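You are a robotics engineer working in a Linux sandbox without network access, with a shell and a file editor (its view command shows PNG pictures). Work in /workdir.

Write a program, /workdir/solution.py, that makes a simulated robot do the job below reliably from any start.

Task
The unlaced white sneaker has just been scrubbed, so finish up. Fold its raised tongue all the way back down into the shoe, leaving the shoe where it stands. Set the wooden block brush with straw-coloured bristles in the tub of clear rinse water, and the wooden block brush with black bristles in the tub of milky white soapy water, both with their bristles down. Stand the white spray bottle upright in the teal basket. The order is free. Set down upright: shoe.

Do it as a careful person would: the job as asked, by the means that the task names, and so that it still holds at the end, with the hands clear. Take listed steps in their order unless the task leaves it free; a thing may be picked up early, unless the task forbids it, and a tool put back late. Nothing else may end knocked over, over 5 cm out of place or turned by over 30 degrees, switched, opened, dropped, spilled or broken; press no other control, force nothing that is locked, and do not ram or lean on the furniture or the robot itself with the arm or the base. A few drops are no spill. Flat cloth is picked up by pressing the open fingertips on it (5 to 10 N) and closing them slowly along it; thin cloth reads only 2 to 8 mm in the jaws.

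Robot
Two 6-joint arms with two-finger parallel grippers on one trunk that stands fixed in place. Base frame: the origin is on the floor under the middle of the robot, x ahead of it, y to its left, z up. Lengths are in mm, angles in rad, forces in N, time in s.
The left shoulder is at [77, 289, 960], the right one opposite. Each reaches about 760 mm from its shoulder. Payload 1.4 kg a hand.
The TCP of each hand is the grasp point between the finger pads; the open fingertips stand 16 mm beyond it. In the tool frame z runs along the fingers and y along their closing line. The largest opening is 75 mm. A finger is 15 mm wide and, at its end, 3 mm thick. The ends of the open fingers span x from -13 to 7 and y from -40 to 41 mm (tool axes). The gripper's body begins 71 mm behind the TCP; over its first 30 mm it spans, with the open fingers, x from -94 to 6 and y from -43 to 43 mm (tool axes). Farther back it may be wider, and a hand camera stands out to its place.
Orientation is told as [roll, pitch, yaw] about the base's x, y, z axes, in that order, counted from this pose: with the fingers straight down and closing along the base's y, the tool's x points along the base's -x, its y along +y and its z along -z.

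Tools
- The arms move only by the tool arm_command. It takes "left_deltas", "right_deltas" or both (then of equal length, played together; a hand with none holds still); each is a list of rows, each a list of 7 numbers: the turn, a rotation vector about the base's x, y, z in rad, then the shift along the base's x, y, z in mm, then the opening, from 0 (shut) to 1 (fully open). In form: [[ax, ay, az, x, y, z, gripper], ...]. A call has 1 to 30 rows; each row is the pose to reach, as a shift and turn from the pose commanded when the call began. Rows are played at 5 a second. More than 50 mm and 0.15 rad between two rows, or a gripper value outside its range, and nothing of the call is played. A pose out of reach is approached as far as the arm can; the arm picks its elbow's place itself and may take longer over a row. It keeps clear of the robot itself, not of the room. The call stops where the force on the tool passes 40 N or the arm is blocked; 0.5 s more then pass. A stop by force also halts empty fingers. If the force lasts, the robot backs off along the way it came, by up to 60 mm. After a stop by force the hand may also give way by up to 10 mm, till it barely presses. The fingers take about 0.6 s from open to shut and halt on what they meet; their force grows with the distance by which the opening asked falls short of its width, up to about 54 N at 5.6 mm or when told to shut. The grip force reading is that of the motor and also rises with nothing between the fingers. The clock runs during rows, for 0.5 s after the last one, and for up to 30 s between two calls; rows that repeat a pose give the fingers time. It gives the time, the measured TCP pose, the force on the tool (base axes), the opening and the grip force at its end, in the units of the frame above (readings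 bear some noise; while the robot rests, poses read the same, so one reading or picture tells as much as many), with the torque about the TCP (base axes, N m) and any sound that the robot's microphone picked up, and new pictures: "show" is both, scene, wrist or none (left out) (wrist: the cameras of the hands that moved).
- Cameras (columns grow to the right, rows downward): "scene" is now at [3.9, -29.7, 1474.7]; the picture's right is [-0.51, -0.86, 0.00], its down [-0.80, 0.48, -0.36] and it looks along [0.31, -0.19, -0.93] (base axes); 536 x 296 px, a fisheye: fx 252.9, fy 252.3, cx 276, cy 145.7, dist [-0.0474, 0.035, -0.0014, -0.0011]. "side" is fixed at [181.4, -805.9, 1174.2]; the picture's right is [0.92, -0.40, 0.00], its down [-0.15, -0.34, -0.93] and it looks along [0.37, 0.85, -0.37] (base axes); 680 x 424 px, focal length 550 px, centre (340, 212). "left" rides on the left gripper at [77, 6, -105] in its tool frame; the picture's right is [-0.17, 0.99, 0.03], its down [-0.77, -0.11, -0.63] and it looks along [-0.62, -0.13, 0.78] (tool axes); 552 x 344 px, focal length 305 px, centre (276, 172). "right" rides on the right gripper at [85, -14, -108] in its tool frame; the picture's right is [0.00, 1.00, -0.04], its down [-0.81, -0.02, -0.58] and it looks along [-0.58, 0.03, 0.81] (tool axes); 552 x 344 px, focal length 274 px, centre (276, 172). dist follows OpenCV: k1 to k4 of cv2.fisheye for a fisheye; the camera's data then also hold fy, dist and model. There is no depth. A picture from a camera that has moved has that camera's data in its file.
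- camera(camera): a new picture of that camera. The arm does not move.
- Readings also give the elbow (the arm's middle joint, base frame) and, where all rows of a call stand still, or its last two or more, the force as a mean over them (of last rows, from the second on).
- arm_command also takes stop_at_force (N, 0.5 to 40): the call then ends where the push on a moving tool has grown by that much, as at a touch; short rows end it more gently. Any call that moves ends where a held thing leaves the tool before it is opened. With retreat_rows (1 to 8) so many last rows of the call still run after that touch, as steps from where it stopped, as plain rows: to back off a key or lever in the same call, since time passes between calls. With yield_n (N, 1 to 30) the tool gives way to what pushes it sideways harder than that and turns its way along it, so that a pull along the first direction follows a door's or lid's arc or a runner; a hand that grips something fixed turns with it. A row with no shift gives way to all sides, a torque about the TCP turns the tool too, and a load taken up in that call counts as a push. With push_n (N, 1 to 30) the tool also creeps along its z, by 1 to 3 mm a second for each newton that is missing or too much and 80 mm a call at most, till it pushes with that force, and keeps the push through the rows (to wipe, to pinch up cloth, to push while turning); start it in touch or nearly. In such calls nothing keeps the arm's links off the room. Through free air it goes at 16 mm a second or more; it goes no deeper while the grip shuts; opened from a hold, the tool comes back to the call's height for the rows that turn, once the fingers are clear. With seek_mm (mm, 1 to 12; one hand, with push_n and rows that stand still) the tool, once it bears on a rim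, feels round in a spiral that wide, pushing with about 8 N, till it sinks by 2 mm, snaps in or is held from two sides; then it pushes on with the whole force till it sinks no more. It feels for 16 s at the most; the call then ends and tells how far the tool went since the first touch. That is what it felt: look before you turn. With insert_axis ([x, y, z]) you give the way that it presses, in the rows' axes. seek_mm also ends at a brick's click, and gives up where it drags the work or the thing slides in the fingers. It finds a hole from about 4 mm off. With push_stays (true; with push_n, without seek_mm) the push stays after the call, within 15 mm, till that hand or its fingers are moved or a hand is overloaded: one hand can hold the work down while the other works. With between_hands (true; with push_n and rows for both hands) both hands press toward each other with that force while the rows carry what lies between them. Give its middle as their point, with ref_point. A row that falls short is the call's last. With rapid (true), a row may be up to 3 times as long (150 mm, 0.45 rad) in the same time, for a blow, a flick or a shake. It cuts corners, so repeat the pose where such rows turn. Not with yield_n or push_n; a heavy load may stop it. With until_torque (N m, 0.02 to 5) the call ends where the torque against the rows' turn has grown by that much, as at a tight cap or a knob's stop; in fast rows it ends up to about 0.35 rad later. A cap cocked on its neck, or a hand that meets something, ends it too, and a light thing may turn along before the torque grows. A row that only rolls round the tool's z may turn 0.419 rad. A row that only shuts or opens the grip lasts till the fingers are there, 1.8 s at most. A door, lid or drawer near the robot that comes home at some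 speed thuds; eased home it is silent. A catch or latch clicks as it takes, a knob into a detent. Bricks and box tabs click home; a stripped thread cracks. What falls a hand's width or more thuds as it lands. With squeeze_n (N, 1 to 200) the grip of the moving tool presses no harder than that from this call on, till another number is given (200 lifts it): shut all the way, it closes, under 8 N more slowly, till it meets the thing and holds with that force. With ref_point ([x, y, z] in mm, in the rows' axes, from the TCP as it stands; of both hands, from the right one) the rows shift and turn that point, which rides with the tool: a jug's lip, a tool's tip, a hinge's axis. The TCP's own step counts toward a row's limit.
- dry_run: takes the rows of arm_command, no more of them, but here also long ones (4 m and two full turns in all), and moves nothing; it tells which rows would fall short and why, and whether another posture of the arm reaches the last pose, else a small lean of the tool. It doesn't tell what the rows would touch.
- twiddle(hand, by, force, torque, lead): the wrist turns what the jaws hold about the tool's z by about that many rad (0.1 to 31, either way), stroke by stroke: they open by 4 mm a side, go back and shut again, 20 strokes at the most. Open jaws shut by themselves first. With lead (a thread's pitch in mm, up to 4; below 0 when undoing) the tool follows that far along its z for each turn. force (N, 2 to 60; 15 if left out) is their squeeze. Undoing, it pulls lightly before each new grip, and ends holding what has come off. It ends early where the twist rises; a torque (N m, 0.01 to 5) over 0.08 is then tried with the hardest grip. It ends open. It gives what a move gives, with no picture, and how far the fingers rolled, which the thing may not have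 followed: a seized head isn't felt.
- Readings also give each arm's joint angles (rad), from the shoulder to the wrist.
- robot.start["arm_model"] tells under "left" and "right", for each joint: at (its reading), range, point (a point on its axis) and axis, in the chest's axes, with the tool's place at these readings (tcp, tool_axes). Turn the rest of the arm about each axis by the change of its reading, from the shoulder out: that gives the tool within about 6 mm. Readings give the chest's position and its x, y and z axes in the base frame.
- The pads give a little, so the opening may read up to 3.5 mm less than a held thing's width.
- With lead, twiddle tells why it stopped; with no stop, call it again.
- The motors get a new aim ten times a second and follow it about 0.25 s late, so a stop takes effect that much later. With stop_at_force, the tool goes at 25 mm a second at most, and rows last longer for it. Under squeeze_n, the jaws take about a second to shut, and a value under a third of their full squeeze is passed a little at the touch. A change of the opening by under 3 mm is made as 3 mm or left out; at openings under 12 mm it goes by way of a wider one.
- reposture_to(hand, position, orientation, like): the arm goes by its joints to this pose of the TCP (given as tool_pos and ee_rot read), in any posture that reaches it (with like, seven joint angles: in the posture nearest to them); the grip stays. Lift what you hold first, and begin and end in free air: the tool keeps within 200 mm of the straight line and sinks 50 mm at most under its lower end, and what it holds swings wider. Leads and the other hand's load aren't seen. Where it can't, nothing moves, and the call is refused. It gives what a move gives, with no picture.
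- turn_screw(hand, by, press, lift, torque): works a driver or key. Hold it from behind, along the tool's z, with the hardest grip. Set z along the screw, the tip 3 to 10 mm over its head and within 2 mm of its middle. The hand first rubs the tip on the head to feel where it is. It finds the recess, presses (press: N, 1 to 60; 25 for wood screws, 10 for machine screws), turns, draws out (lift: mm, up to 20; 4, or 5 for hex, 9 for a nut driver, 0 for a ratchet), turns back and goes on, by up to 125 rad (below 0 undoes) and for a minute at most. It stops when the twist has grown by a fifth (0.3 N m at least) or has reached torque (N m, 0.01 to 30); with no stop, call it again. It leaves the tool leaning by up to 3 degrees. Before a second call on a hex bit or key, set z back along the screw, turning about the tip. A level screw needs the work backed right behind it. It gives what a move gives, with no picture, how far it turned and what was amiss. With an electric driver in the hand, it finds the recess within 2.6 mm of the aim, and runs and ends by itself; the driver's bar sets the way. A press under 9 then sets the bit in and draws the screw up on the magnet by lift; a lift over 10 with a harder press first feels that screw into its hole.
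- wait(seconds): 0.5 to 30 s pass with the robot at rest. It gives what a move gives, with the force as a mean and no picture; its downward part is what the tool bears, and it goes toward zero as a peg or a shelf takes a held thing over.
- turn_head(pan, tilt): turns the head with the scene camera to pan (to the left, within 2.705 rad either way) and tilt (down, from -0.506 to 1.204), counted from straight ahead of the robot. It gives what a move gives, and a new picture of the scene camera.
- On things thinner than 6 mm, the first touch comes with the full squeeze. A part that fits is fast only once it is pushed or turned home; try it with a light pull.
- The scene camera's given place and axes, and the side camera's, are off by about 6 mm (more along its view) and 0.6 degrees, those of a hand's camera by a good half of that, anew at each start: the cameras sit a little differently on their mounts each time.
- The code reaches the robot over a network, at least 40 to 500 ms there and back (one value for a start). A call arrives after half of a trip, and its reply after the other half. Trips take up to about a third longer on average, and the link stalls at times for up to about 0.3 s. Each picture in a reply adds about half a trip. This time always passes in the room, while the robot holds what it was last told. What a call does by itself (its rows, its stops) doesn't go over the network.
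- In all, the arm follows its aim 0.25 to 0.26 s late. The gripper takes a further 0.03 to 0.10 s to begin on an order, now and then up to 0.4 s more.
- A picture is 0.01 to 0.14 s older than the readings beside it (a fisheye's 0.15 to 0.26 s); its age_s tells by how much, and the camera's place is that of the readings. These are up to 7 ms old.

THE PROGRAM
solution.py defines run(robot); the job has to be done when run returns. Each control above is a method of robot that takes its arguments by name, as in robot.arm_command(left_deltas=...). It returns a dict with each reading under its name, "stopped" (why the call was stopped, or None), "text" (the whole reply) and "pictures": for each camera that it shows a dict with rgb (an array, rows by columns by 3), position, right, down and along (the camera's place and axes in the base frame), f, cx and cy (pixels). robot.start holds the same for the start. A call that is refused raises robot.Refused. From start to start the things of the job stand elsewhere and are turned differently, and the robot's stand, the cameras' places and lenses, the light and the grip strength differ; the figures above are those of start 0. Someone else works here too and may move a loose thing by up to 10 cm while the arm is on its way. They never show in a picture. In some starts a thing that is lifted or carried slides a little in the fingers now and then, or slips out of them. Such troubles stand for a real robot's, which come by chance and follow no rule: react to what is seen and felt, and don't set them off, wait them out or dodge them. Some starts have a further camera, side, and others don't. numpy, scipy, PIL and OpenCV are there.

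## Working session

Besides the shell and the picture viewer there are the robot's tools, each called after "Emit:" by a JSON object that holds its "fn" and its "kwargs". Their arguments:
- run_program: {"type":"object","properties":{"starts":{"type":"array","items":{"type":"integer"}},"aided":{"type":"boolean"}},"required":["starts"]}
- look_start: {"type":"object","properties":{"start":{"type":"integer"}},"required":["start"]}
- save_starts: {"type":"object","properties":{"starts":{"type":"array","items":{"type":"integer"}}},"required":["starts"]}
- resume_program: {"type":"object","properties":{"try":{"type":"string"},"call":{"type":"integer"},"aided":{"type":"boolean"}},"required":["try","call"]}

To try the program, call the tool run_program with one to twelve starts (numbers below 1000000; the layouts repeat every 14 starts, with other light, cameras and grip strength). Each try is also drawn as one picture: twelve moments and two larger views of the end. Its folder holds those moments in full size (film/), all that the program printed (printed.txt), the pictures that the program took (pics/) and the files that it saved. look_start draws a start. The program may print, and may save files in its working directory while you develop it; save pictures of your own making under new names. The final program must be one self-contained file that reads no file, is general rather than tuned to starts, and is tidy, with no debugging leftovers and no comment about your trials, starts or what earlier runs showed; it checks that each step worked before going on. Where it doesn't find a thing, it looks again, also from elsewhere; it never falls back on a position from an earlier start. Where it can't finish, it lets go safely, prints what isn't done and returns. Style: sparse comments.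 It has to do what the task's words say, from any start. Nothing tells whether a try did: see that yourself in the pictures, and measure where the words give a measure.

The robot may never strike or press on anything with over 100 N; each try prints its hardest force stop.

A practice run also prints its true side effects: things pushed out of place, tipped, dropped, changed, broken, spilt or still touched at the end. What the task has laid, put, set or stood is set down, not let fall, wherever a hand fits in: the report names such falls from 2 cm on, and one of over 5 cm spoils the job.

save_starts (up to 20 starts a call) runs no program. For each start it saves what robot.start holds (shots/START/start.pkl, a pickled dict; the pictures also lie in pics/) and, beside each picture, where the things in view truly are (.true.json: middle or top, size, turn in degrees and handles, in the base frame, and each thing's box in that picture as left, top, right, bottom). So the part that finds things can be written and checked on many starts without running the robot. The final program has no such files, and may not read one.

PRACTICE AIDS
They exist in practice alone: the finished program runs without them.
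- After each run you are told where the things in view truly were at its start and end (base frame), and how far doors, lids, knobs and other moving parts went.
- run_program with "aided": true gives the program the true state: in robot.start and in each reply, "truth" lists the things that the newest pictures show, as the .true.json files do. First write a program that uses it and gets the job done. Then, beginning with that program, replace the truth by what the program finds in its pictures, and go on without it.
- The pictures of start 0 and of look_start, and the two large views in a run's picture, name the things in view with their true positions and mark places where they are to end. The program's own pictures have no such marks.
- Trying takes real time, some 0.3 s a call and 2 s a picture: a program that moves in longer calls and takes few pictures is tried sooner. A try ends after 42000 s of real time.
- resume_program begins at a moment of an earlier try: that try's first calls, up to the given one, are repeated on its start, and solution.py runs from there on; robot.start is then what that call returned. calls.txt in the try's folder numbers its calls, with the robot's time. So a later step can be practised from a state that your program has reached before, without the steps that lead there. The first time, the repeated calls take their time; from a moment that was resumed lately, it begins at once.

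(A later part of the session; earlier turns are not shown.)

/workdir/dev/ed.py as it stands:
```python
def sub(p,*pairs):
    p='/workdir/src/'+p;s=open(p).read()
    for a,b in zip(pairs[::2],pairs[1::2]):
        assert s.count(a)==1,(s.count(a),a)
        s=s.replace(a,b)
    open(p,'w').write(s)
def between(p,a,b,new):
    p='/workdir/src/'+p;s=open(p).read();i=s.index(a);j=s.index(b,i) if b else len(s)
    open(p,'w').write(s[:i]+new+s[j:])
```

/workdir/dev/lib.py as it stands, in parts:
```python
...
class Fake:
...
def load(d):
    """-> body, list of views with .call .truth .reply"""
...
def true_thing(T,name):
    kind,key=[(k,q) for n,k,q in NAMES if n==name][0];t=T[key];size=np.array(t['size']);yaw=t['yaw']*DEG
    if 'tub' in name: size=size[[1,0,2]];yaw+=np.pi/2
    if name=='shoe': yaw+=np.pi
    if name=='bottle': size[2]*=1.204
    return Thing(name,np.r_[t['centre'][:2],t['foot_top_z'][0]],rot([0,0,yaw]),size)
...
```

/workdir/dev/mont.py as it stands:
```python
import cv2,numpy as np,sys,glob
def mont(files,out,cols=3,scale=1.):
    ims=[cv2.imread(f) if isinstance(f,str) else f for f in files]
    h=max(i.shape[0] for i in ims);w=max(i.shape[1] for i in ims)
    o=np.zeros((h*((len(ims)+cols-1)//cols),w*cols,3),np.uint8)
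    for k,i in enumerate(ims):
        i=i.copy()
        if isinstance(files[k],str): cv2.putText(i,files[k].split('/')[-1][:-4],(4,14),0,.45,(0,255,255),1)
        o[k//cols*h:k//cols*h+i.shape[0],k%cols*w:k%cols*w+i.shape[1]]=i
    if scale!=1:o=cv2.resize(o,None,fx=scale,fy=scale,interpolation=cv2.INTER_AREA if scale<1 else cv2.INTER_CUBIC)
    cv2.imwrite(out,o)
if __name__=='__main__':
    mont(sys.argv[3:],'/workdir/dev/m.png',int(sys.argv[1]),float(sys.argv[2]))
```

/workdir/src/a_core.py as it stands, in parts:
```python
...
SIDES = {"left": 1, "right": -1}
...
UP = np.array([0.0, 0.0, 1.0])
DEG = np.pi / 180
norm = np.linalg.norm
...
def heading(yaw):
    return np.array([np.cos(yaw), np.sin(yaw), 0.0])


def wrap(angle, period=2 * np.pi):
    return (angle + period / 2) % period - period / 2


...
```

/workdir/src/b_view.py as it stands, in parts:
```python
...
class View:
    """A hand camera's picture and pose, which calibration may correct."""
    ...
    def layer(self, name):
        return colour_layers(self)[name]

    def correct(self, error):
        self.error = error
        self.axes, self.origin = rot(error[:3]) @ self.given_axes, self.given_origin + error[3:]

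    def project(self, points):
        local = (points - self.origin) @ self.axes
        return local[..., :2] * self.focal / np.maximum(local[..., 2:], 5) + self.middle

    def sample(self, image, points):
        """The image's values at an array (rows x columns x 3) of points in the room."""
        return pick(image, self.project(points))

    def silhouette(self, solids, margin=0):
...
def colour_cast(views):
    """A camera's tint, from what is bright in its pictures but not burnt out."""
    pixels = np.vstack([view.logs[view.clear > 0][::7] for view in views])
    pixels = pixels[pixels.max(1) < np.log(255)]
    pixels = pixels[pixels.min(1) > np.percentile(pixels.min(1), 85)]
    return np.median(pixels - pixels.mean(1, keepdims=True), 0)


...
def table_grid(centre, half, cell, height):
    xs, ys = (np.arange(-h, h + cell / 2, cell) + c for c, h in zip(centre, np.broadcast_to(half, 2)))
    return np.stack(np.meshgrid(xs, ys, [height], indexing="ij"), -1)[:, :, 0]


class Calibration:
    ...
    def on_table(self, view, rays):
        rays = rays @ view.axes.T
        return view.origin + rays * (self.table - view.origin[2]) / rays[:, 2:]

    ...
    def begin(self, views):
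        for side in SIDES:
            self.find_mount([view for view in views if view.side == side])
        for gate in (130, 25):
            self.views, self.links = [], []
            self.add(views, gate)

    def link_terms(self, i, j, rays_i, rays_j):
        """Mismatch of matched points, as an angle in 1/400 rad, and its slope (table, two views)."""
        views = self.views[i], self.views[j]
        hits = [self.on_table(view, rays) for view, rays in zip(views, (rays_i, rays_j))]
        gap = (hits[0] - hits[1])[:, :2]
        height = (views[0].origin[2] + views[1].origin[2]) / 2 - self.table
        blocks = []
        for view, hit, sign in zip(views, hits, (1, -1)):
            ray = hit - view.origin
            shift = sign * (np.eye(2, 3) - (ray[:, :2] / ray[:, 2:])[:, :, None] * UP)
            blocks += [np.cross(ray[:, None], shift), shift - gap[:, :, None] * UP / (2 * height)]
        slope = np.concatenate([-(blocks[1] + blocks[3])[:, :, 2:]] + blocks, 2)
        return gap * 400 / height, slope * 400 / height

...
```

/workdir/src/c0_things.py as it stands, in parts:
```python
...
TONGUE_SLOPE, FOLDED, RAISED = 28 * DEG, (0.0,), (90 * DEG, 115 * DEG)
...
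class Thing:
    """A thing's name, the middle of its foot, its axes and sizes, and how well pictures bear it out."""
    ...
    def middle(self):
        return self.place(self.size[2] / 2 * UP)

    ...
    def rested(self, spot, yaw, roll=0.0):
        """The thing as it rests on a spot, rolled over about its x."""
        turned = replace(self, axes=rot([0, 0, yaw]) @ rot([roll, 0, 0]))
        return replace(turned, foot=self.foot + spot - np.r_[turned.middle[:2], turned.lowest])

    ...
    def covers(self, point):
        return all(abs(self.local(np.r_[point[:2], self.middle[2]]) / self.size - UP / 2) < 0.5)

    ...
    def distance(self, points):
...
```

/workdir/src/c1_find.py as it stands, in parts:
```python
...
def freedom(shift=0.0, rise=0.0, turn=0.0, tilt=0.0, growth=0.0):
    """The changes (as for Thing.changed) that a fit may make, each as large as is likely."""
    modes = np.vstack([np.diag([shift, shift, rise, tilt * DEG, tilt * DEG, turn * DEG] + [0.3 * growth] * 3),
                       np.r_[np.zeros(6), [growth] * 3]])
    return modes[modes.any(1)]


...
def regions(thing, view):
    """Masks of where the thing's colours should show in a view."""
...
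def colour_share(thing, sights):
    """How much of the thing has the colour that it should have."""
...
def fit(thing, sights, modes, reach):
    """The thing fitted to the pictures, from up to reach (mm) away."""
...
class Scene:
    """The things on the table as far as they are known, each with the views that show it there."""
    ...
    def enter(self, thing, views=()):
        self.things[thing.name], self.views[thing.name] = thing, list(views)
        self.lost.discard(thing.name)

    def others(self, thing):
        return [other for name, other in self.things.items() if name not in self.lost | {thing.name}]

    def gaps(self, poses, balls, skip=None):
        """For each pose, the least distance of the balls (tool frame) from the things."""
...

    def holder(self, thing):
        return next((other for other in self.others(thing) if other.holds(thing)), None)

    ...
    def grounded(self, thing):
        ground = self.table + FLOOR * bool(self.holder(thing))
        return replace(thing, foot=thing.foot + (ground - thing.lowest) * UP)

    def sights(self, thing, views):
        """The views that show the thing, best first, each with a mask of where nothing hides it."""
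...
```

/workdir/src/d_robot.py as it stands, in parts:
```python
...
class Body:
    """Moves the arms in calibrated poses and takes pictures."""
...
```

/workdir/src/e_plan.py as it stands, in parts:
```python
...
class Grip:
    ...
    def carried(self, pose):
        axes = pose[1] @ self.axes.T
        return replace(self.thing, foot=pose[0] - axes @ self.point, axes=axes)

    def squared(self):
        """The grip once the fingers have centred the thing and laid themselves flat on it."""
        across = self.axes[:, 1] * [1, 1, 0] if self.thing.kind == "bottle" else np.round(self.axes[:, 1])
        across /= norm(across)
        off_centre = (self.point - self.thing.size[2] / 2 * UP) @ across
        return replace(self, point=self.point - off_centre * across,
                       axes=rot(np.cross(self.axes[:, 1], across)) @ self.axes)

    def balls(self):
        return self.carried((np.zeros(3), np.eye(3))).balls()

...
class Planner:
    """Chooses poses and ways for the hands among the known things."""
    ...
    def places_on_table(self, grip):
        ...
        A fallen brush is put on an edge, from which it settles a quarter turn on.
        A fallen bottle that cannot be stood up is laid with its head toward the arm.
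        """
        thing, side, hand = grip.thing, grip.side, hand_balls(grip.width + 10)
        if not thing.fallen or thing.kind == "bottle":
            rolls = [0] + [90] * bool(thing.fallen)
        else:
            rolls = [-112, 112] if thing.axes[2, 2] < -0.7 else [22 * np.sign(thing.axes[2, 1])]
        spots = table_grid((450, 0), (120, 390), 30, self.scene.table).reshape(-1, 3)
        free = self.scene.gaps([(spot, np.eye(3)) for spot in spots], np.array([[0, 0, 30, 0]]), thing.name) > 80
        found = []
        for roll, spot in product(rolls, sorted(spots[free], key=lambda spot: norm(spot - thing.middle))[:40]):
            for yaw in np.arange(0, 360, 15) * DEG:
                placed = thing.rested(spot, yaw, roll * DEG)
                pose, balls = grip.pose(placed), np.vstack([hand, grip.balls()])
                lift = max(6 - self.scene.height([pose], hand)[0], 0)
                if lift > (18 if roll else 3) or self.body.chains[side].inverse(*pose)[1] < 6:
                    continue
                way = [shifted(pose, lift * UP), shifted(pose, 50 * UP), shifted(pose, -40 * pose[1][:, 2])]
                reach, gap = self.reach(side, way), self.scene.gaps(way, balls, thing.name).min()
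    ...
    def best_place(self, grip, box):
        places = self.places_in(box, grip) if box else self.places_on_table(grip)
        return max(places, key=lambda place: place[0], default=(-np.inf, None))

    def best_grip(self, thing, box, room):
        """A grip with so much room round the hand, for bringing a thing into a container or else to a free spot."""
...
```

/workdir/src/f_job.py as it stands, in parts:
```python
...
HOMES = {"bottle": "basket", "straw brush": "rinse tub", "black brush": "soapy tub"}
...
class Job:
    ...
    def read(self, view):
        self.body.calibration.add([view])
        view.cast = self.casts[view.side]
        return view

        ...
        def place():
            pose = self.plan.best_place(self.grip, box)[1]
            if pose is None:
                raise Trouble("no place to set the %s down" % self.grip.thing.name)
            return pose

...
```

```bash
cd /workdir && export OMP_NUM_THREADS=1; awk '/#153 /{f=1} f' runs/018_start129/dbg.txt | grep -v "camera\|miss" | head -90 | cut -c1-150
```

```text
   #153 r 30 d [ 212.1 -389.9  177.2] at [330.5 225.2 920.3] F [-0.3 -0.9  0. ] w 0.00 15.80 stopped in row 7 (right hand): the held thing left the to
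MISHAP stopped in row 7 (right hand): the held thing left the tool; the commanded pose is now the measured one
   #154 r 3 d [0. 0. 0.] at [330.4 225.3 920.3] F [-1.1 -3.2 -1.4] w 45.50 0.00
   #155 r 8 d [-1.8 -3.4 59.8] at [329.3 221.3 976.3] F [-0.5 -3.2 -2.1] w 45.50 0.10
   #156 r 17 d [ 161.1 -408.1  -24.5] at [ 489.1 -185.6  950.6] F [ 0.9  0.3 -1.4] w 45.50 0.10
   #157 r 3 d [0. 0. 0.] at [ 488.5 -186.4  951.6] F [-2.4 -0.4 -1.1] w 74.50 0.00
  shows rinse tub 0.81 [-0.4 -0.1 -0.2] -0.23
AT rinse tub 0.85 [ 547.7 -170.6  809.4] 2.44 roll 0 table 777.4 [-0.3 -0.6  1.  -0.6 -0.3 -0.4 -0.9]
   #159 r 18 d [-282.1 -325.9   68.1] at [ 208.9 -513.3 1022.9] F [ 1.8 -2.1  1.3] w 74.50 0.00
   #160 l 14 d [ 103.7 -280.9  -96. ] at [307.8 235.4 929.4] F [0.5 1.1 2.3] w 74.80 0.10
   #162 l 12 d [ 3.  72.  44.2] at [311.7 306.7 969.9] F [ 2.1 -1.6  1.2] w 74.80 0.00
   #164 l 12 d [-58.  -57.7  -0.6] at [252.6 248.9 970.3] F [2.3 0.7 1.8] w 74.80 0.00
   #166 l 12 d [ 19.8 -79.6   0.3] at [270.4 169.4 969.4] F [-1.3  1.8 -2.1] w 74.80 0.10
  fits straw brush 0.00 0.20@262,382 0.09@277,293 0.12@415,396 0.08@350,92 0.17@488,148
  fits straw brush 1.57 0.11@209,247 0.36@378,301 0.06@214,338 0.12@276,315 0.13@381,381
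  fits straw brush 3.14 0.59@384,300 0.09@197,256 0.58@385,300 0.59@384,300
AT straw brush 0.59 [384.7 300.7 796.1] 167.02 roll -179 table 777.4 [  9.5   0.5 -34.9  -4.   -0.5  -0.1  -0.8]
grip straw brush None 48.96 left [0.4 0.  6.1] 34.00 22.67 26.29
   #168 l 13 d [ 96.5 135.5 -86. ] at [370.1 304.7 887.2] F [ 0.2 -0.4  1.3] w 67.60 0.10
  shows straw brush 0.56 [-5.2  0.7 -0.3] 2.58
   #170 l 7 d [  3.3  -1.3 -37.8] at [372.2 303.5 848.3] F [-1.9 -0.1  1.8] w 67.60 0.10
  shows straw brush 0.43 [-7.6  2.  -0.1] -0.51
   #172 l 6 d [  7.8  -1.6 -35.1] at [381.1 301.7 815. ] F [-0.5  0.1  1.5] w 67.60 0.00
  shows straw brush 0.30 [-7.5  1.4 -0.4] -0.75
AT straw brush 0.53 [379.6 301.5 799.3] 168.96 roll -179 table 777.4 [  4.4   1.5 -31.7  -2.   -0.2   0.   -0.7]
   #174 l 3 d [0. 0. 0.] at [380.3 301.8 813.3] F [-2.6  1.1  1.5] w 28.70 37.90
   #175 l 21 d [ 8.9  8.6 42.2] at [386.8 310.8 852.5] F [-2.8 -3.5  1.4] w 28.70 37.60
  load 0.41 [ 1.5 -1.8 -1. ] 1.20
   #177 l 6 d [  0.1   0.  -24. ] at [386.9 311.1 829.4] F [-1.7 -1.3  1.6] w 28.70 37.30
   #178 l 2 d [ 1.8 -0.6  0. ] at [387.9 310.7 829.2] F [-2.7 -1.3  1.3] w 28.70 37.20
   #179 l 4 d [ -1.7   0.6 -10. ] at [387.1 311.2 820.6] F [-1.7 -2.1  1.3] w 28.70 37.40
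   #180 l 2 d [ 1.6 -0.7  0. ] at [388.5 310.9 819. ] F [-3.8 -2.3  2.1] w 28.70 38.10
   #181 l 2 d [ 0.  0. -4.] at [388.6 310.7 815.4] F [-1.8 -1.3  1.5] w 28.70 37.10
   #182 l 2 d [ 0.  0. -4.] at [388.1 311.  812.3] F [-1.4 -2.2  1.1] w 28.70 37.40
   #183 l 2 d [ 0.  0. -4.] at [388.3 310.8 807.6] F [-2.8 -2.5  0.7] w 28.70 37.20
   #184 l 2 d [ 0.  0. -4.] at [388.2 310.7 805.6] F [-2.  -0.9  1.1] w 28.70 37.10
   #185 l 2 d [ 0.  0. -4.] at [388.3 310.1 804.9] F [-1.5 -1.8  4. ] w 28.70 37.10
  rest -5.32
   #186 l 3 d [0. 0. 0.] at [390.8 311.5 803. ] F [-1.  -1.1  2.7] w 45.80 0.10
   #187 l 10 d [-13.5  36.9  60.5] at [376.3 344.9 856.1] F [-0.4 -1.1 -0.4] w 45.80 0.10
   #188 l 17 d [-172.9  169.4  162.4] at [ 204.9  515.8 1018.7] F [ 1.4  0.  -1.3] w 45.80 0.10
   #189 r 18 d [281.8 325.9 -67.5] at [ 488.5 -188.   959.6] F [-6.7 -1.8 -2.3] w 74.50 0.10
  shows rinse tub 0.82 [ 0.1 -0.1  0. ] -0.13
AT rinse tub 0.85 [ 547.7 -170.5  809.3] 2.42 roll 0 table 777.4 [-0.3 -0.5  0.7 -0.6 -0.2 -0.4 -1. ]
   #191 r 18 d [-281.8 -325.8   67.5] at [ 209.2 -514.  1022.5] F [ 2.  -2.2  1.6] w 74.50 0.10
   #192 l 12 d [ 159.8 -216.   -96.7] at [363.8 300.9 929.2] F [-0.7  0.6  0.3] w 45.80 0.10
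   #193 l 3 d [0. 0. 0.] at [363.6 300.7 927.7] F [-1.2  0.1  1.2] w 74.80 0.00
  shows straw brush 0.84 [-0.2  5.3  0.8] 7.43
AT straw brush 0.88 [389.1 305.2 794.9] 171.23 roll -92 table 777.4 [  2.9  19.1 -16.7   0.2  -0.2   0.   -0.7]
grip straw brush None 48.15 left [0.4 0.  6.1] 31.75 22.67 25.49
   #195 l 7 d [  9.    8.  -42.7] at [372.5 307.9 882.6] F [ 3.1 -0.5  0.8] w 67.90 0.10
  shows straw brush 1.01 [-0.8  0.6  0.5] -0.28
   #197 l 7 d [  8.   -0.  -40.3] at [382.2 308.3 847.1] F [-0.1 -0.6  1.5] w 67.90 0.10
  shows straw brush 0.93 [-2.7  0.6  0.2] 0.01
   #199 l 7 d [  7.9  -1.8 -35.2] at [390.4 307.4 811.7] F [-0.1  0.1  1.8] w 67.90 0.10
  shows straw brush 0.85 [ 1.2  0.  -0.4] 0.69
AT straw brush 0.97 [388.5 305.5 795.7] 171.18 roll -90 table 777.2 [  2.2  19.4 -15.3   0.2  -0.2   0.   -0.7]
   #201 l 3 d [0. 0. 0.] at [390.3 307.  811. ] F [-0.4  0.2  2.4] w 36.20 36.90
   #202 l 20 d [-0.7 35.8 47.2] at [386.3 342.2 853.3] F [-1.1 -3.8  0.8] w 36.20 35.90
  load 0.69 [-0.4 -1.7  0.1] 0.26
   #204 l 6 d [  0.1   0.1 -24. ] at [387.4 342.6 830.3] F [-1.  -1.9  0.9] w 36.20 36.00
   #205 l 4 d [  0.   0. -10.] at [387.5 342.7 821.6] F [-1.  -1.3  1.6] w 36.00 36.50
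   #206 l 2 d [ 0.  0. -4.] at [387.4 342.6 817.5] F [-0.6 -0.7  1.1] w 36.00 36.20
   #207 l 2 d [ 0.  0. -4.] at [387.5 342.8 813.2] F [ 0.1 -1.1  0.5] w 36.00 36.40
   #208 l 2 d [ 0.  0. -4.] at [387.2 342.8 809.2] F [-0.9 -1.4  0.9] w 36.00 36.20
   #209 l 2 d [ 0.  0. -4.] at [386.7 342.7 804.3] F [-1.7 -2.1  1.4] w 36.00 36.10
   #210 l 2 d [ 0.  0. -4.] at [386.8 342.6 801.4] F [-1.6 -2.5  1.1] w 36.00 36.10
  rest -10.06
   #211 l 3 d [0. 0. 0.] at [387.9 342.9 801.5] F [-0.2 -1.2  0.8] w 48.10 0.10
   #212 l 9 d [-17.2  33.7  61.1] at [370.1 373.7 857.9] F [ 0.2  0.6 -3.3] w 48.10 0.10 heard: thud, thud, thud
   #213 l 16 d [-166.8  140.   160.4] at [ 205.   514.9 1019.5] F [ 0.5  1.1 -1. ] w 48.10 0.10
   #214 r 18 d [281.7 326.  -67.6] at [ 489.  -187.3  960.1] F [-2.3 -1.2 -0.5] w 74.50 0.10
  shows rinse tub 0.82 [ 0.2 -0.1  0.1] -0.09
AT rinse tub 0.85 [ 547.7 -170.6  809.2] 2.36 roll 0 table 777.3 [-0.3 -0.6  0.6 -0.6 -0.1 -0.4 -1.2]
   #216 r 18 d [-281.7 -326.    67.6] at [ 210.  -513.8 1022.6] F [ 2.1 -1.8  0.9] w 74.50 0.00
   #217 l 12 d [ 158.6 -186.9  -95.6] at [363.5 329.2 930.1] F [-0.5  0.5  0.5] w 48.10 0.00
   #218 l 3 d [0. 0. 0.] at [363.5 329.  929.9] F [0.1 1.2 1.2] w 75.10 0.00
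  shows straw brush 0.05 [ 4.5 14.2  0.1] -3.56
   #220 l 12 d [-21.5  68.6  44.2] at [342.7 397.8 969.5] F [3.4 0.4 0.9] w 75.10 0.10
   #222 l 12 d [-35.  -73.8  -0.6] at [306.7 324.5 970.2] F [-0.5  0.9 -0.7] w 75.10 0.00
   #224 l 12 d [ 45.7 -67.9   0.3] at [349.9 256.  970.2] F [-1.6  0.3 -1.1] w 75.10 0.10
  fits straw brush 0.00 0.08@211,245 0.17@476,125 0.08@211,245 0.09@188,385 0.12@415,192
  fits straw brush 1.57 0.16@205,286 0.21@197,267 0.14@211,298 0.12@313,415 0.08@336,422
  fits straw brush 3.14 0.12@196,299 0.36@497,267 0.11@454,396 0.06@179,260 0.36@498,267
AT straw brush 0.36 [497.7 267.5 799.4] 79.39 roll -180 table 777.3 [ 286.8 -564.2  747.3   27.4   -0.2    0.    -0.7]
grip straw brush None -inf
grip straw brush None -inf
MISHAP no hand can take the straw brush
   #226 l 13 d [-147.9  260.2   51.9] at [ 203.3  515.9 1021.7] F [-0.8 -3.1 -1.9] w 75.10 0.10
   #227 r 14 d [280.6 158.8 -66.5] at [ 486.5 -355.5  960.5] F [ 4.5 -2.3  2. ] w 74.50 0.00
```

```bash
cd /workdir && export OMP_NUM_THREADS=1; awk '/SABOTAGE black/{f=1} f' runs/018_start136/dbg.txt | grep -v " d \[" | head -30 | cut -c1-150; ls runs/018_start136/pics | tail -12
```

```text
SABOTAGE black brush 0.74 [534.8 -79.2 769.6]
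MISHAP sabotage
   #158 camera right
   #160 camera right
   #162 camera right
   #164 camera right
  fits black brush 0.00 0.35@598,-77 0.35@597,-77 0.33@606,-79 0.26@566,-67 0.27@527,-225
  fits black brush 1.57 0.10@335,-155 0.26@595,-78 0.23@587,-75 0.24@599,-79 0.05@391,-191
  fits black brush 3.14 0.05@326,-148 0.06@388,-205 0.22@431,27 0.00@618,-247 0.04@615,-247
AT black brush 0.35 [598.1 -77.2 713.8] 162.59 roll 0 table 693.3 [ 2.1 -2.2  1.6 -2.4 -0.7 -0.8 -0.5]
   #167 camera left
  shows bottle 0.48 [ 0.4 -0.7 -0.2] 0.20
AT bottle 0.51 [542.5 246.7 776.7] 40.05 roll 0 table 693.3 [-3.5  0.7 -0.7  0.  -0.3 -0.3 -0.8]
   #169 camera left
  shows shoe 0.55 [ 0.5 -1.1  0. ] -1.22
AT shoe 0.61 [507.5  61.8 743.8] 4.33 roll 0 table 693.3 [-3.5 -0.2  0.3 -0.7  0.3 -0.3 -0.1]
   #172 camera right
  tongue right 45 [0 0 0 0 0 0 0 0 0 0 0 0 0 0 0 0 0 0 0]
   #174 camera right
  shows straw brush 0.54 [ 0.3  0.1 -0.1] 0.08
AT straw brush 0.58 [ 530.4 -226.2  713.7] -177.39 roll 0 table 693.3 [-5.6 -0.2  0.2 -0.4 -0.9 -0.1 -0. ]
   #176 camera right
  shows black brush 0.33 [ 0.3  1.3 -0.1] -0.23
AT black brush 0.36 [597.  -76.4 713.8] 163.11 roll 0 table 693.4 [ 1.  -1.4  1.3 -1.9 -2.  -1.3 -0.9]
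cpu 86.07
196_right.json
196_right.png
200_left.json
200_left.png
202_left.json
202_left.png
205_right.json
205_right.png
208_right.json
208_right.png
210_right.json
210_right.png
```

```bash
cd /workdir && export OMP_NUM_THREADS=1; cat > dev/v1.py <<'E'
exec(open('/workdir/dev/lib.py').read())
d=sys.argv[1];b,V,L=load(d);st,E,T=pickle.load(open(d+'/state_end.pkl','rb'))
ims=[]
for v,e in zip(V,E):
    v.correct(e)
    if v.call in map(int,sys.argv[3:]):
        c=v.project(true_thing(v.truth,sys.argv[2]).middle);ims.append(cv2.getRectSubPix(v.rgb[...,::-1].copy(),(190,170),tuple(c)))
mont(ims,'dev/m.png',5,1.4)
E
python3 dev/v1.py runs/018_start136 "black brush" 158 160 162 164 176; for d in runs/01[567]*; do grep "shows black brush" $d/dbg.txt | tail -1 | cut -c20-25; done | xargs;  for d in runs/01[567]*; do grep "shows straw brush" $d/dbg.txt | tail -1 | cut -c20-25; done | xargs
```

```text
0.34 0.79 1.03 0.73 0.73 0.67 0.53 0.48 0.78 0.77 0.67 0.78 0.72 0.73 0.62 0.74 0.70 0.74 0.80 0.52 0.80
0.54 0.42 0.55 0.56 0.69 0.64 0.48 0.55 0.41 0.70 0.65 0.79 0.73 0.38 0.57 0.66 0.55 0.63 0.75 0.54 0.73
```

View /workdir/dev/m.png

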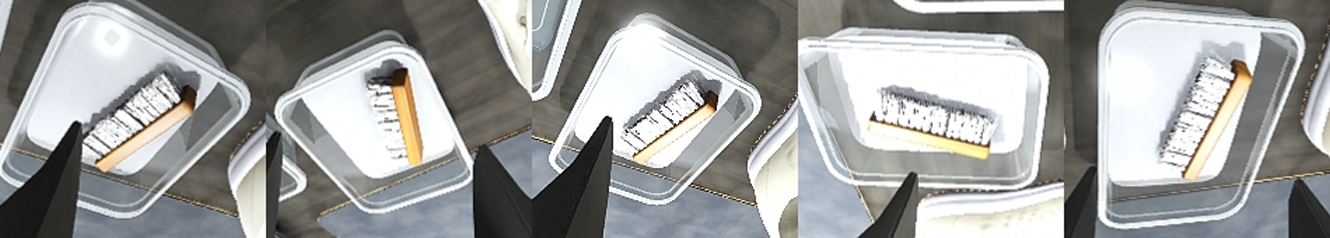

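```bash
cd /workdir && export OMP_NUM_THREADS=1; cat > dev/v2.py <<'E'
exec(open('/workdir/dev/lib.py').read())
out=[]
for d in sorted(glob.glob('runs/01[5678]*')):
    if not os.path.exists(d+'/log.pkl') or 'Not done' in open(d+'/printed.txt').read(): continue
    b,V,L=load(d);st,E,T=pickle.load(open(d+'/state_end.pkl','rb'))
    for v,e in zip(V,E): v.correct(e)
    for v,n in zip(V[-2:],('straw brush','black brush')):
        v.cast=colour_cast([x for x in V[:16] if x.side==v.side]);out.append((d,n,vars(v),T,st))
pickle.dump(out,open('dev/intub.pkl','wb'))
E
python3 dev/v2.py; cat > dev/v3.py <<'E'
exec(open('/workdir/dev/lib.py').read())
from types import SimpleNamespace
R=[]
for d,n,x,T,st in pickle.load(open('dev/intub.pkl','rb')):
    v=View.__new__(View);v.__dict__=x;S=Scene(SimpleNamespace(table=st[0]))
    for t in T.values(): S.enter(Thing(**t))
    t=S.things[n];sg=S.sights(t,[v]);u=fit(S.grounded(t),sg,freedom(8,2,4),10)
    reg=regions(u,v)['wood']
    R.append((u.score,colour_share(u,sg),v.layer('bristle look')[reg].mean(),d[5:],n,cv2.getRectSubPix(v.rgb[...,::-1].copy(),(150,170),tuple(v.project(t.middle)))))
R.sort(key=lambda r:r[0])
for r in R[:16]: print('%.2f %.2f %.2f'%r[:3],*r[3:5])
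print(np.sort([r[2] for r in R])[-8:]*10)
mont([r[-1] for r in R[:12]],'dev/m.png',6,1.4)
E
python3 dev/v3.py
```

```text
0.32 0.37 0.04 018_start136 black brush
0.34 0.39 0.00 015_start101 black brush
0.38 0.69 0.00 016_start109 straw brush
0.38 0.65 0.00 018_start137 straw brush
0.41 0.36 0.00 016_start103 straw brush
0.48 0.36 0.00 016_start100 straw brush
0.48 0.66 0.00 018_start130 straw brush
0.49 0.67 0.00 016_start101 black brush
0.52 0.82 0.00 017_start115 black brush
0.53 0.66 0.00 016_start100 black brush
0.54 0.70 0.00 017_start115 straw brush
0.54 0.58 0.00 015_start101 straw brush
0.54 0.38 0.00 018_start136 straw brush
0.55 0.83 0.00 016_start112 straw brush
0.55 0.45 0.04 015_start102 straw brush
0.55 0.59 0.00 016_start101 straw brush
[0.  0.  0.  0.  0.  0.1 0.4 0.4]
```

View /workdir/dev/m.png

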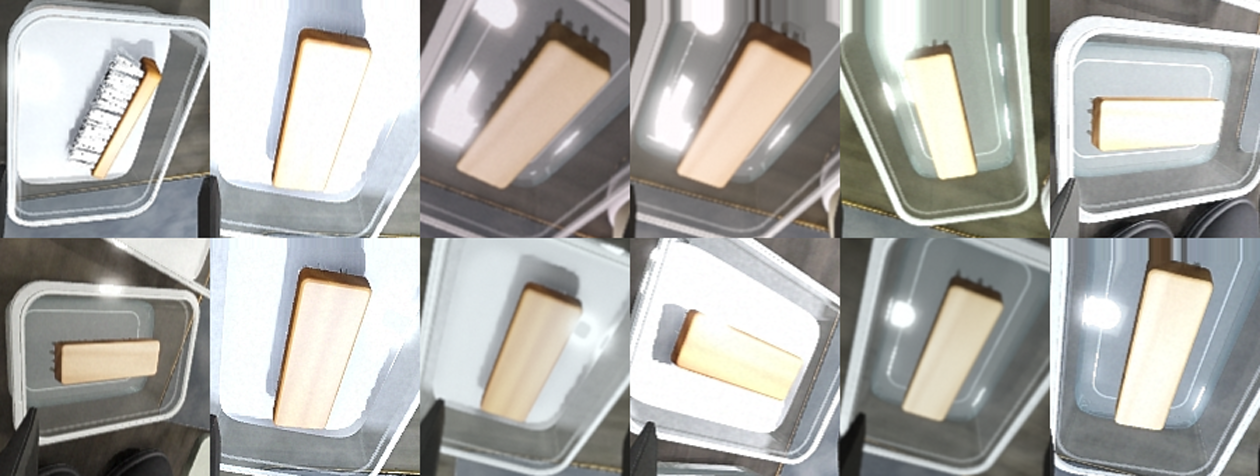

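```bash
cd /workdir && export OMP_NUM_THREADS=1 OPENBLAS_NUM_THREADS=1; cat > dev/e1.py <<'E'
exec(open('/workdir/dev/lib.py').read())
cv2.setNumThreads(1)
def job(d):
    b,V,L=load(d);T=V[15].truth;V=V[:16];c=b.calibration;c.begin(V);P=[]
    for i,j,ri,rj in c.links:
        a,bb=c.on_table(V[i],ri),c.on_table(V[j],rj)
        P.append(np.c_[a[:,:2],norm(a-bb,axis=1),np.full(len(a),norm(V[i].origin-V[j].origin))])
    grid=table_grid((500,0),(350,600),4,c.table)
    W=np.array([v.sample(v.clear,grid) for v in V]);I=np.array([v.sample(v.rgb,grid) for v in V]).astype(np.float32);I[W==0]=np.nan
    return d,np.vstack(P),np.nan_to_num(np.nanmedian(I,0)).astype(np.uint8)
from multiprocessing import Pool
R=Pool(2).map(job,sorted(glob.glob('runs/016*'))+['runs/015_start102','runs/015_start104'],1);pickle.dump(R,open('dev/edge.pkl','wb'))
E
python3 dev/e1.py 2>/dev/null; cat > dev/e2.py <<'E'
exec(open('/workdir/dev/lib.py').read())
ims=[]
px=lambda p:tuple(int(x) for x in((p[1]+600)/4,(p[0]-150)/4))
for d,P,im in pickle.load(open('dev/edge.pkl','rb')):
    im=im[...,::-1].copy();ok=P[:,2]<np.minimum(P[:,3]/60,2)
    for p in P[ok][::3]: cv2.circle(im,px(p),0,(0,255,0),-1)
    cv2.polylines(im,[cv2.convexHull(np.array([px(p) for p in P[ok]]))],True,(0,255,255))
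    cv2.rectangle(im,px((330,-390)),px((570,390)),(0,0,255))
    ims.append(im[::-1,::-1].copy())
mont(ims,'dev/m.png',4,1.1)
E
python3 dev/e2.py
```

```text
(no output)
```

View /workdir/dev/m.png

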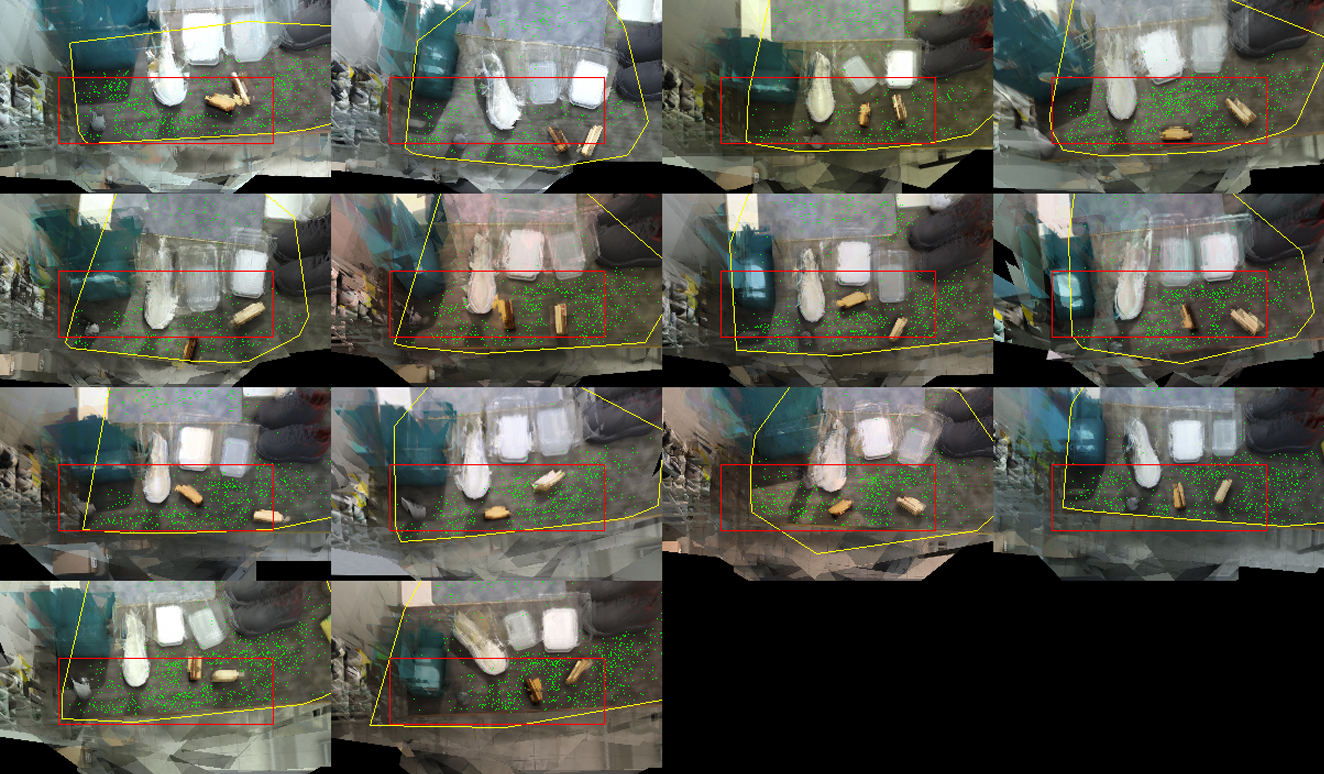

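```bash
cd /workdir && export OMP_NUM_THREADS=1 OPENBLAS_NUM_THREADS=1; cat > dev/e2.py <<'E'
exec(open('/workdir/dev/lib.py').read())
ims=[]
for d,P,im in pickle.load(open('dev/edge.pkl','rb')):
    im=im[...,::-1].copy();ok=P[:,2]<np.minimum(P[:,3]/60,2)
    ways=np.array([heading(a)[:2] for a in np.arange(0,360,5)*DEG]).T
    ins=(np.percentile(P[ok,:2]@ways,99.5,0)-table_grid((500,0),(350,600),4,0)[...,:2]@ways).min(-1)
    im=cv2.convertScaleAbs(im,alpha=1.5);im[abs(ins)<2]=(0,255,255);im[abs(ins-50)<2]=(0,255,0)
    ims.append(im[::-1,::-1].copy());print(ok.sum(),end=' ')
mont(ims,'dev/m.png',4,1.1)
E
python3 dev/e2.py
```

```text
3302 1488 1887 2904 1220 2151 3261 2125 2954 2204 2577 2735 4382 4171 
```

View /workdir/dev/m.png

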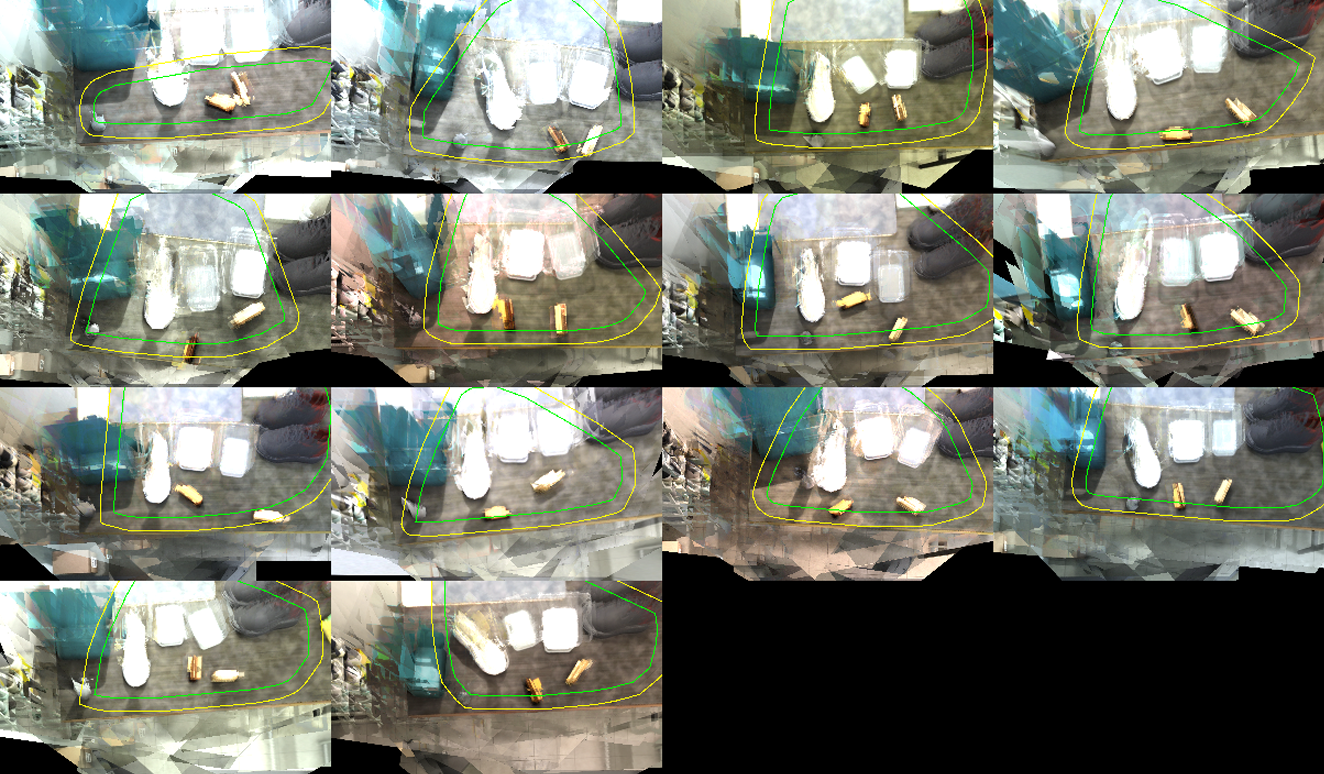

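```bash
cd /workdir && export OMP_NUM_THREADS=1 OPENBLAS_NUM_THREADS=1; python3 - <<'E'
exec(open('/workdir/dev/ed.py').read())
sub('b_view.py','''    def link_terms(self''','''    def inset(self, spots):
        """How far spots lie inside that part of the table top whose grain has been matched."""
        points = []
        for i, j, rays_i, rays_j in self.links:
            hits, baseline = self.on_table(self.views[i], rays_i), norm(self.views[i].origin - self.views[j].origin)
            points.append(hits[norm(hits - self.on_table(self.views[j], rays_j), axis=1) < min(baseline / 60, 2)])
        ways = np.array([heading(yaw) for yaw in np.arange(0, 360, 5) * DEG]).T
        return (np.percentile(np.vstack(points) @ ways, 99.6, axis=0) - spots @ ways).min(1)

    def link_terms(self''')
sub('c1_find.py','''    def holder(self, thing):''','''    def free_spots(self, thing):
        """Spots for a thing on the table in front of the tubs, the nearest first."""
        spots = table_grid(thing.middle[:2], 400, 25, self.table).reshape(-1, 3)
        spots = spots[self.calibration.inset(spots) > 45]
        for other in self.others(thing):
            spots = spots[other.distance(spots + 30 * UP) > (75 if other.kind == "basket" else 55)]
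            if other.kind == "tub":
                spots = spots[spots[:, 0] < other.foot[0] - other.size[0] / 2]
        return sorted(spots, key=lambda spot: norm(spot - thing.middle))

    def holder(self, thing):''')
sub('e_plan.py','''        spots = table_grid((450, 0), (120, 390), 30, self.scene.table).reshape(-1, 3)
        free = self.scene.gaps([(spot, np.eye(3)) for spot in spots], np.array([[0, 0, 30, 0]]), thing.name) > 80
''','','sorted(spots[free], key=lambda spot: norm(spot - thing.middle))[:40]','self.scene.free_spots(thing)[:50]')
E
cat > dev/h7.py <<'E'
# how often is there a grip for a thing lying anywhere?
exec(open('/workdir/dev/lib.py').read())
EDGE={d:P for d,P,_ in pickle.load(open('dev/edge.pkl','rb'))}
def scene(d):
    L=pickle.load(open(d+'/log.pkl','rb'));b=Body(Fake(L[0][2]));st,E,T=pickle.load(open(d+'/state_survey.pkl','rb'));b.calibration.state=st
    S=Scene(b.calibration);P=EDGE[d];ok=P[:,2]<np.minimum(P[:,3]/60,2);ways=np.array([heading(a)[:2] for a in np.arange(0,360,5)*DEG]).T
    h=np.percentile(P[ok,:2]@ways,99.6,0);b.calibration.inset=lambda s:(h-s[:,:2]@ways).min(1)
    for t in T.values(): S.enter(Thing(**t))
    S.things['shoe'].tongue=FOLDED
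    return b,S,Planner(b,S)
def job(d):
    b,S,P=scene(d);rng=np.random.default_rng(int(d[-3:]));out=[];n=sys.argv[1];t0=S.things[n];box=S.things[HOMES[n]]
    for m in HOMES:
        if m==n: break
        S.things[m]=S.things[m].rested(S.things[HOMES[m]].foot+4*UP,S.things[HOMES[m]].yaw)
    for roll in eval(sys.argv[2]):
        k=0
        while k<int(sys.argv[3]):
            p=t0.foot+(box.foot-t0.foot)*rng.uniform(0,.3)+np.r_[rng.normal(0,40,2),0];p[2]=S.table
            t=t0.rested(p,rng.uniform(0,7),roll*DEG)
            if b.calibration.inset(p[None])[0]<0 or S.gaps([(np.zeros(3),np.eye(3))],t.balls(),n)[0]<-2 or any(o.covers(t.middle) for o in S.others(t)): continue
            k+=1;S.things[n]=t;t1=time.time()
            u=t;r='none';far=0
            for step in range(4):
                S.things[n]=u
                if (n=='bottle' or not u.fallen) and P.best_grip(u,box,1): r=str(step);break
                g=P.best_grip(u,None,1)
                if not g: break
                g=g.squared();u=g.carried(P.best_place(g,None)[1]);u=S.grounded(u.rested(u.middle,u.yaw,np.round(np.arctan2(u.axes[2,1],u.axes[2,2])/(np.pi/2))*np.pi/2));far=max(far,norm(u.middle-t.middle))
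            out.append((roll,r,time.time()-t1,d[-3:],t.middle,wrap(t.yaw)/DEG,S.gaps([(np.zeros(3),np.eye(3))],t.balls(),n)[0],step,far,len(S.free_spots(t))))
    return out
from multiprocessing import Pool
from collections import Counter
R=sum(Pool(2).map(job,sorted(EDGE),1),[]);print(sorted(Counter(r[:2] for r in R).items()),np.percentile([r[2] for r in R],[50,100]),np.percentile([r[8] for r in R],[50,90,100]))
for r in [r for r in R if r[1]=='none'][:14]: print(r[0],r[3],r[4],round(r[5]),round(r[6]),r[7],r[9],round(r[2]))
E
python3 dev/h7.py "straw brush" "[90,180]" 3
```

```text
[((90, '1'), 42), ((180, '2'), 41), ((180, 'none'), 1)] [5.8 8.3] [ 25.  102.2 182. ]
180 111 [ 591.4 -135.   786.9] 71 -2 0 105 1
```

```bash
cd /workdir && export OMP_NUM_THREADS=1 OPENBLAS_NUM_THREADS=1; python3 - <<'E'
exec(open('/workdir/dev/ed.py').read())
sub('c1_find.py','(75 if other.kind == "basket" else 55)','max(55, other.size[1] / 2)')
E
python3 dev/h7.py "black brush" "[90,180]" 2;python3 dev/h7.py "bottle" "[90]" 4; cat >> dev/v3.py <<'E'
def back(t,v):
    face=v.silhouette([t.place(np.array(list(product((-.4,.4),(-.3,.3),[1])))*t.size)])&(v.clear>0)
    return v.layer('ripple')[face].mean() if face.sum()>20 else np.nan
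o=[]
for d,n,x,T,st in pickle.load(open('dev/intub.pkl','rb')):
    v=View.__new__(View);v.__dict__=x;o.append((round(float(back(Thing(**T[n]),v)),2),d[-3:],n[0]))
print(sorted(o)[-8:])
for d in sorted(glob.glob('runs/016*'))[:8]+['runs/018_start136']:
    b,V,L=load(d);st,E,T=pickle.load(open(d+('/state_survey.pkl' if '016' in d else '/state_end.pkl'),'rb'));o=[]
    cast={h:colour_cast([x for x in V[:16] if x.side==h]) for h in SIDES}
    for v,e in zip(V,E):
        v.correct(e);v.cast=cast[v.side]
        if '016' in d or v.call>157: o.append(back(Thing(**T['black brush']),v))
    print(d,[round(float(x),2) for x in o if x==x])
E
python3 dev/v3.py | tail -10
```

```text
[((90, '1'), 28), ((180, '2'), 27), ((180, 'none'), 1)] [6.9 9.9] [ 35.4 155.  251.2]
180 102 [577.6 -50.4 704.1] 117 7 0 102 1
[((90, '0'), 16), ((90, '1'), 25), ((90, '2'), 5), ((90, '3'), 3), ((90, 'none'), 7)] [ 4.6 18.8] [ 50.  151.8 505.5]
90 104 [413.3 136.4 707.3] -115 25 3 9 15
90 101 [422.3 173.7 802.8] -171 23 0 29 3
90 106 [403.1 254.7 795. ] 2 15 0 10 3
90 108 [316.8  62.9 716.7] 39 21 3 19 19
90 111 [442.1 223.6 793. ] -176 7 0 21 3
90 113 [492.2 172.2 708.4] 5 15 0 9 3
90 113 [519.1 147.8 708.4] -101 8 0 7 3
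[(-0.01, '130', 'b'), (-0.01, '130', 's'), (-0.01, '136', 's'), (-0.01, '137', 'b'), (-0.01, '137', 's'), (-0.0, '115', 'b'), (-0.0, '115', 's'), (0.21, '136', 'b')]
runs/016_start100 [0.09, 0.11, 0.08, 0.1, 0.0, -0.01, 0.04, -0.01, 0.0, -0.01, 0.01, -0.0, 0.1, 0.08, 0.01, -0.02, -0.01, -0.01, -0.01, 0.0, 0.04]
runs/016_start101 [0.07, -0.01, -0.02, -0.0, 0.01, 0.03]
runs/016_start103 [0.08, 0.03, 0.11, 0.08, 0.08, 0.02, -0.01, -0.02, 0.0, 0.1, 0.07, 0.07]
runs/016_start105 [0.03, 0.02, 0.06, 0.04, 0.04, 0.01, -0.01, -0.0, -0.0, 0.04]
runs/016_start106 [0.04, 0.06, 0.12, 0.05, -0.0, -0.02, 0.02, 0.08]
runs/016_start107 [0.02, 0.0, 0.03, 0.12, 0.07, 0.06, 0.02, -0.02, 0.03, 0.0, 0.08, 0.13, 0.08]
runs/016_start108 [0.09, 0.08, 0.06, 0.05, 0.02, 0.12, 0.03, -0.01, -0.01, 0.01, -0.0, 0.06, 0.09]
runs/016_start109 [0.11, 0.05, 0.1, 0.11, 0.01, -0.01, -0.02, -0.0, 0.03, 0.06, 0.04]
runs/018_start136 [0.27, 0.13, 0.2, 0.21, 0.02, 0.03, 0.18, 0.21]
```

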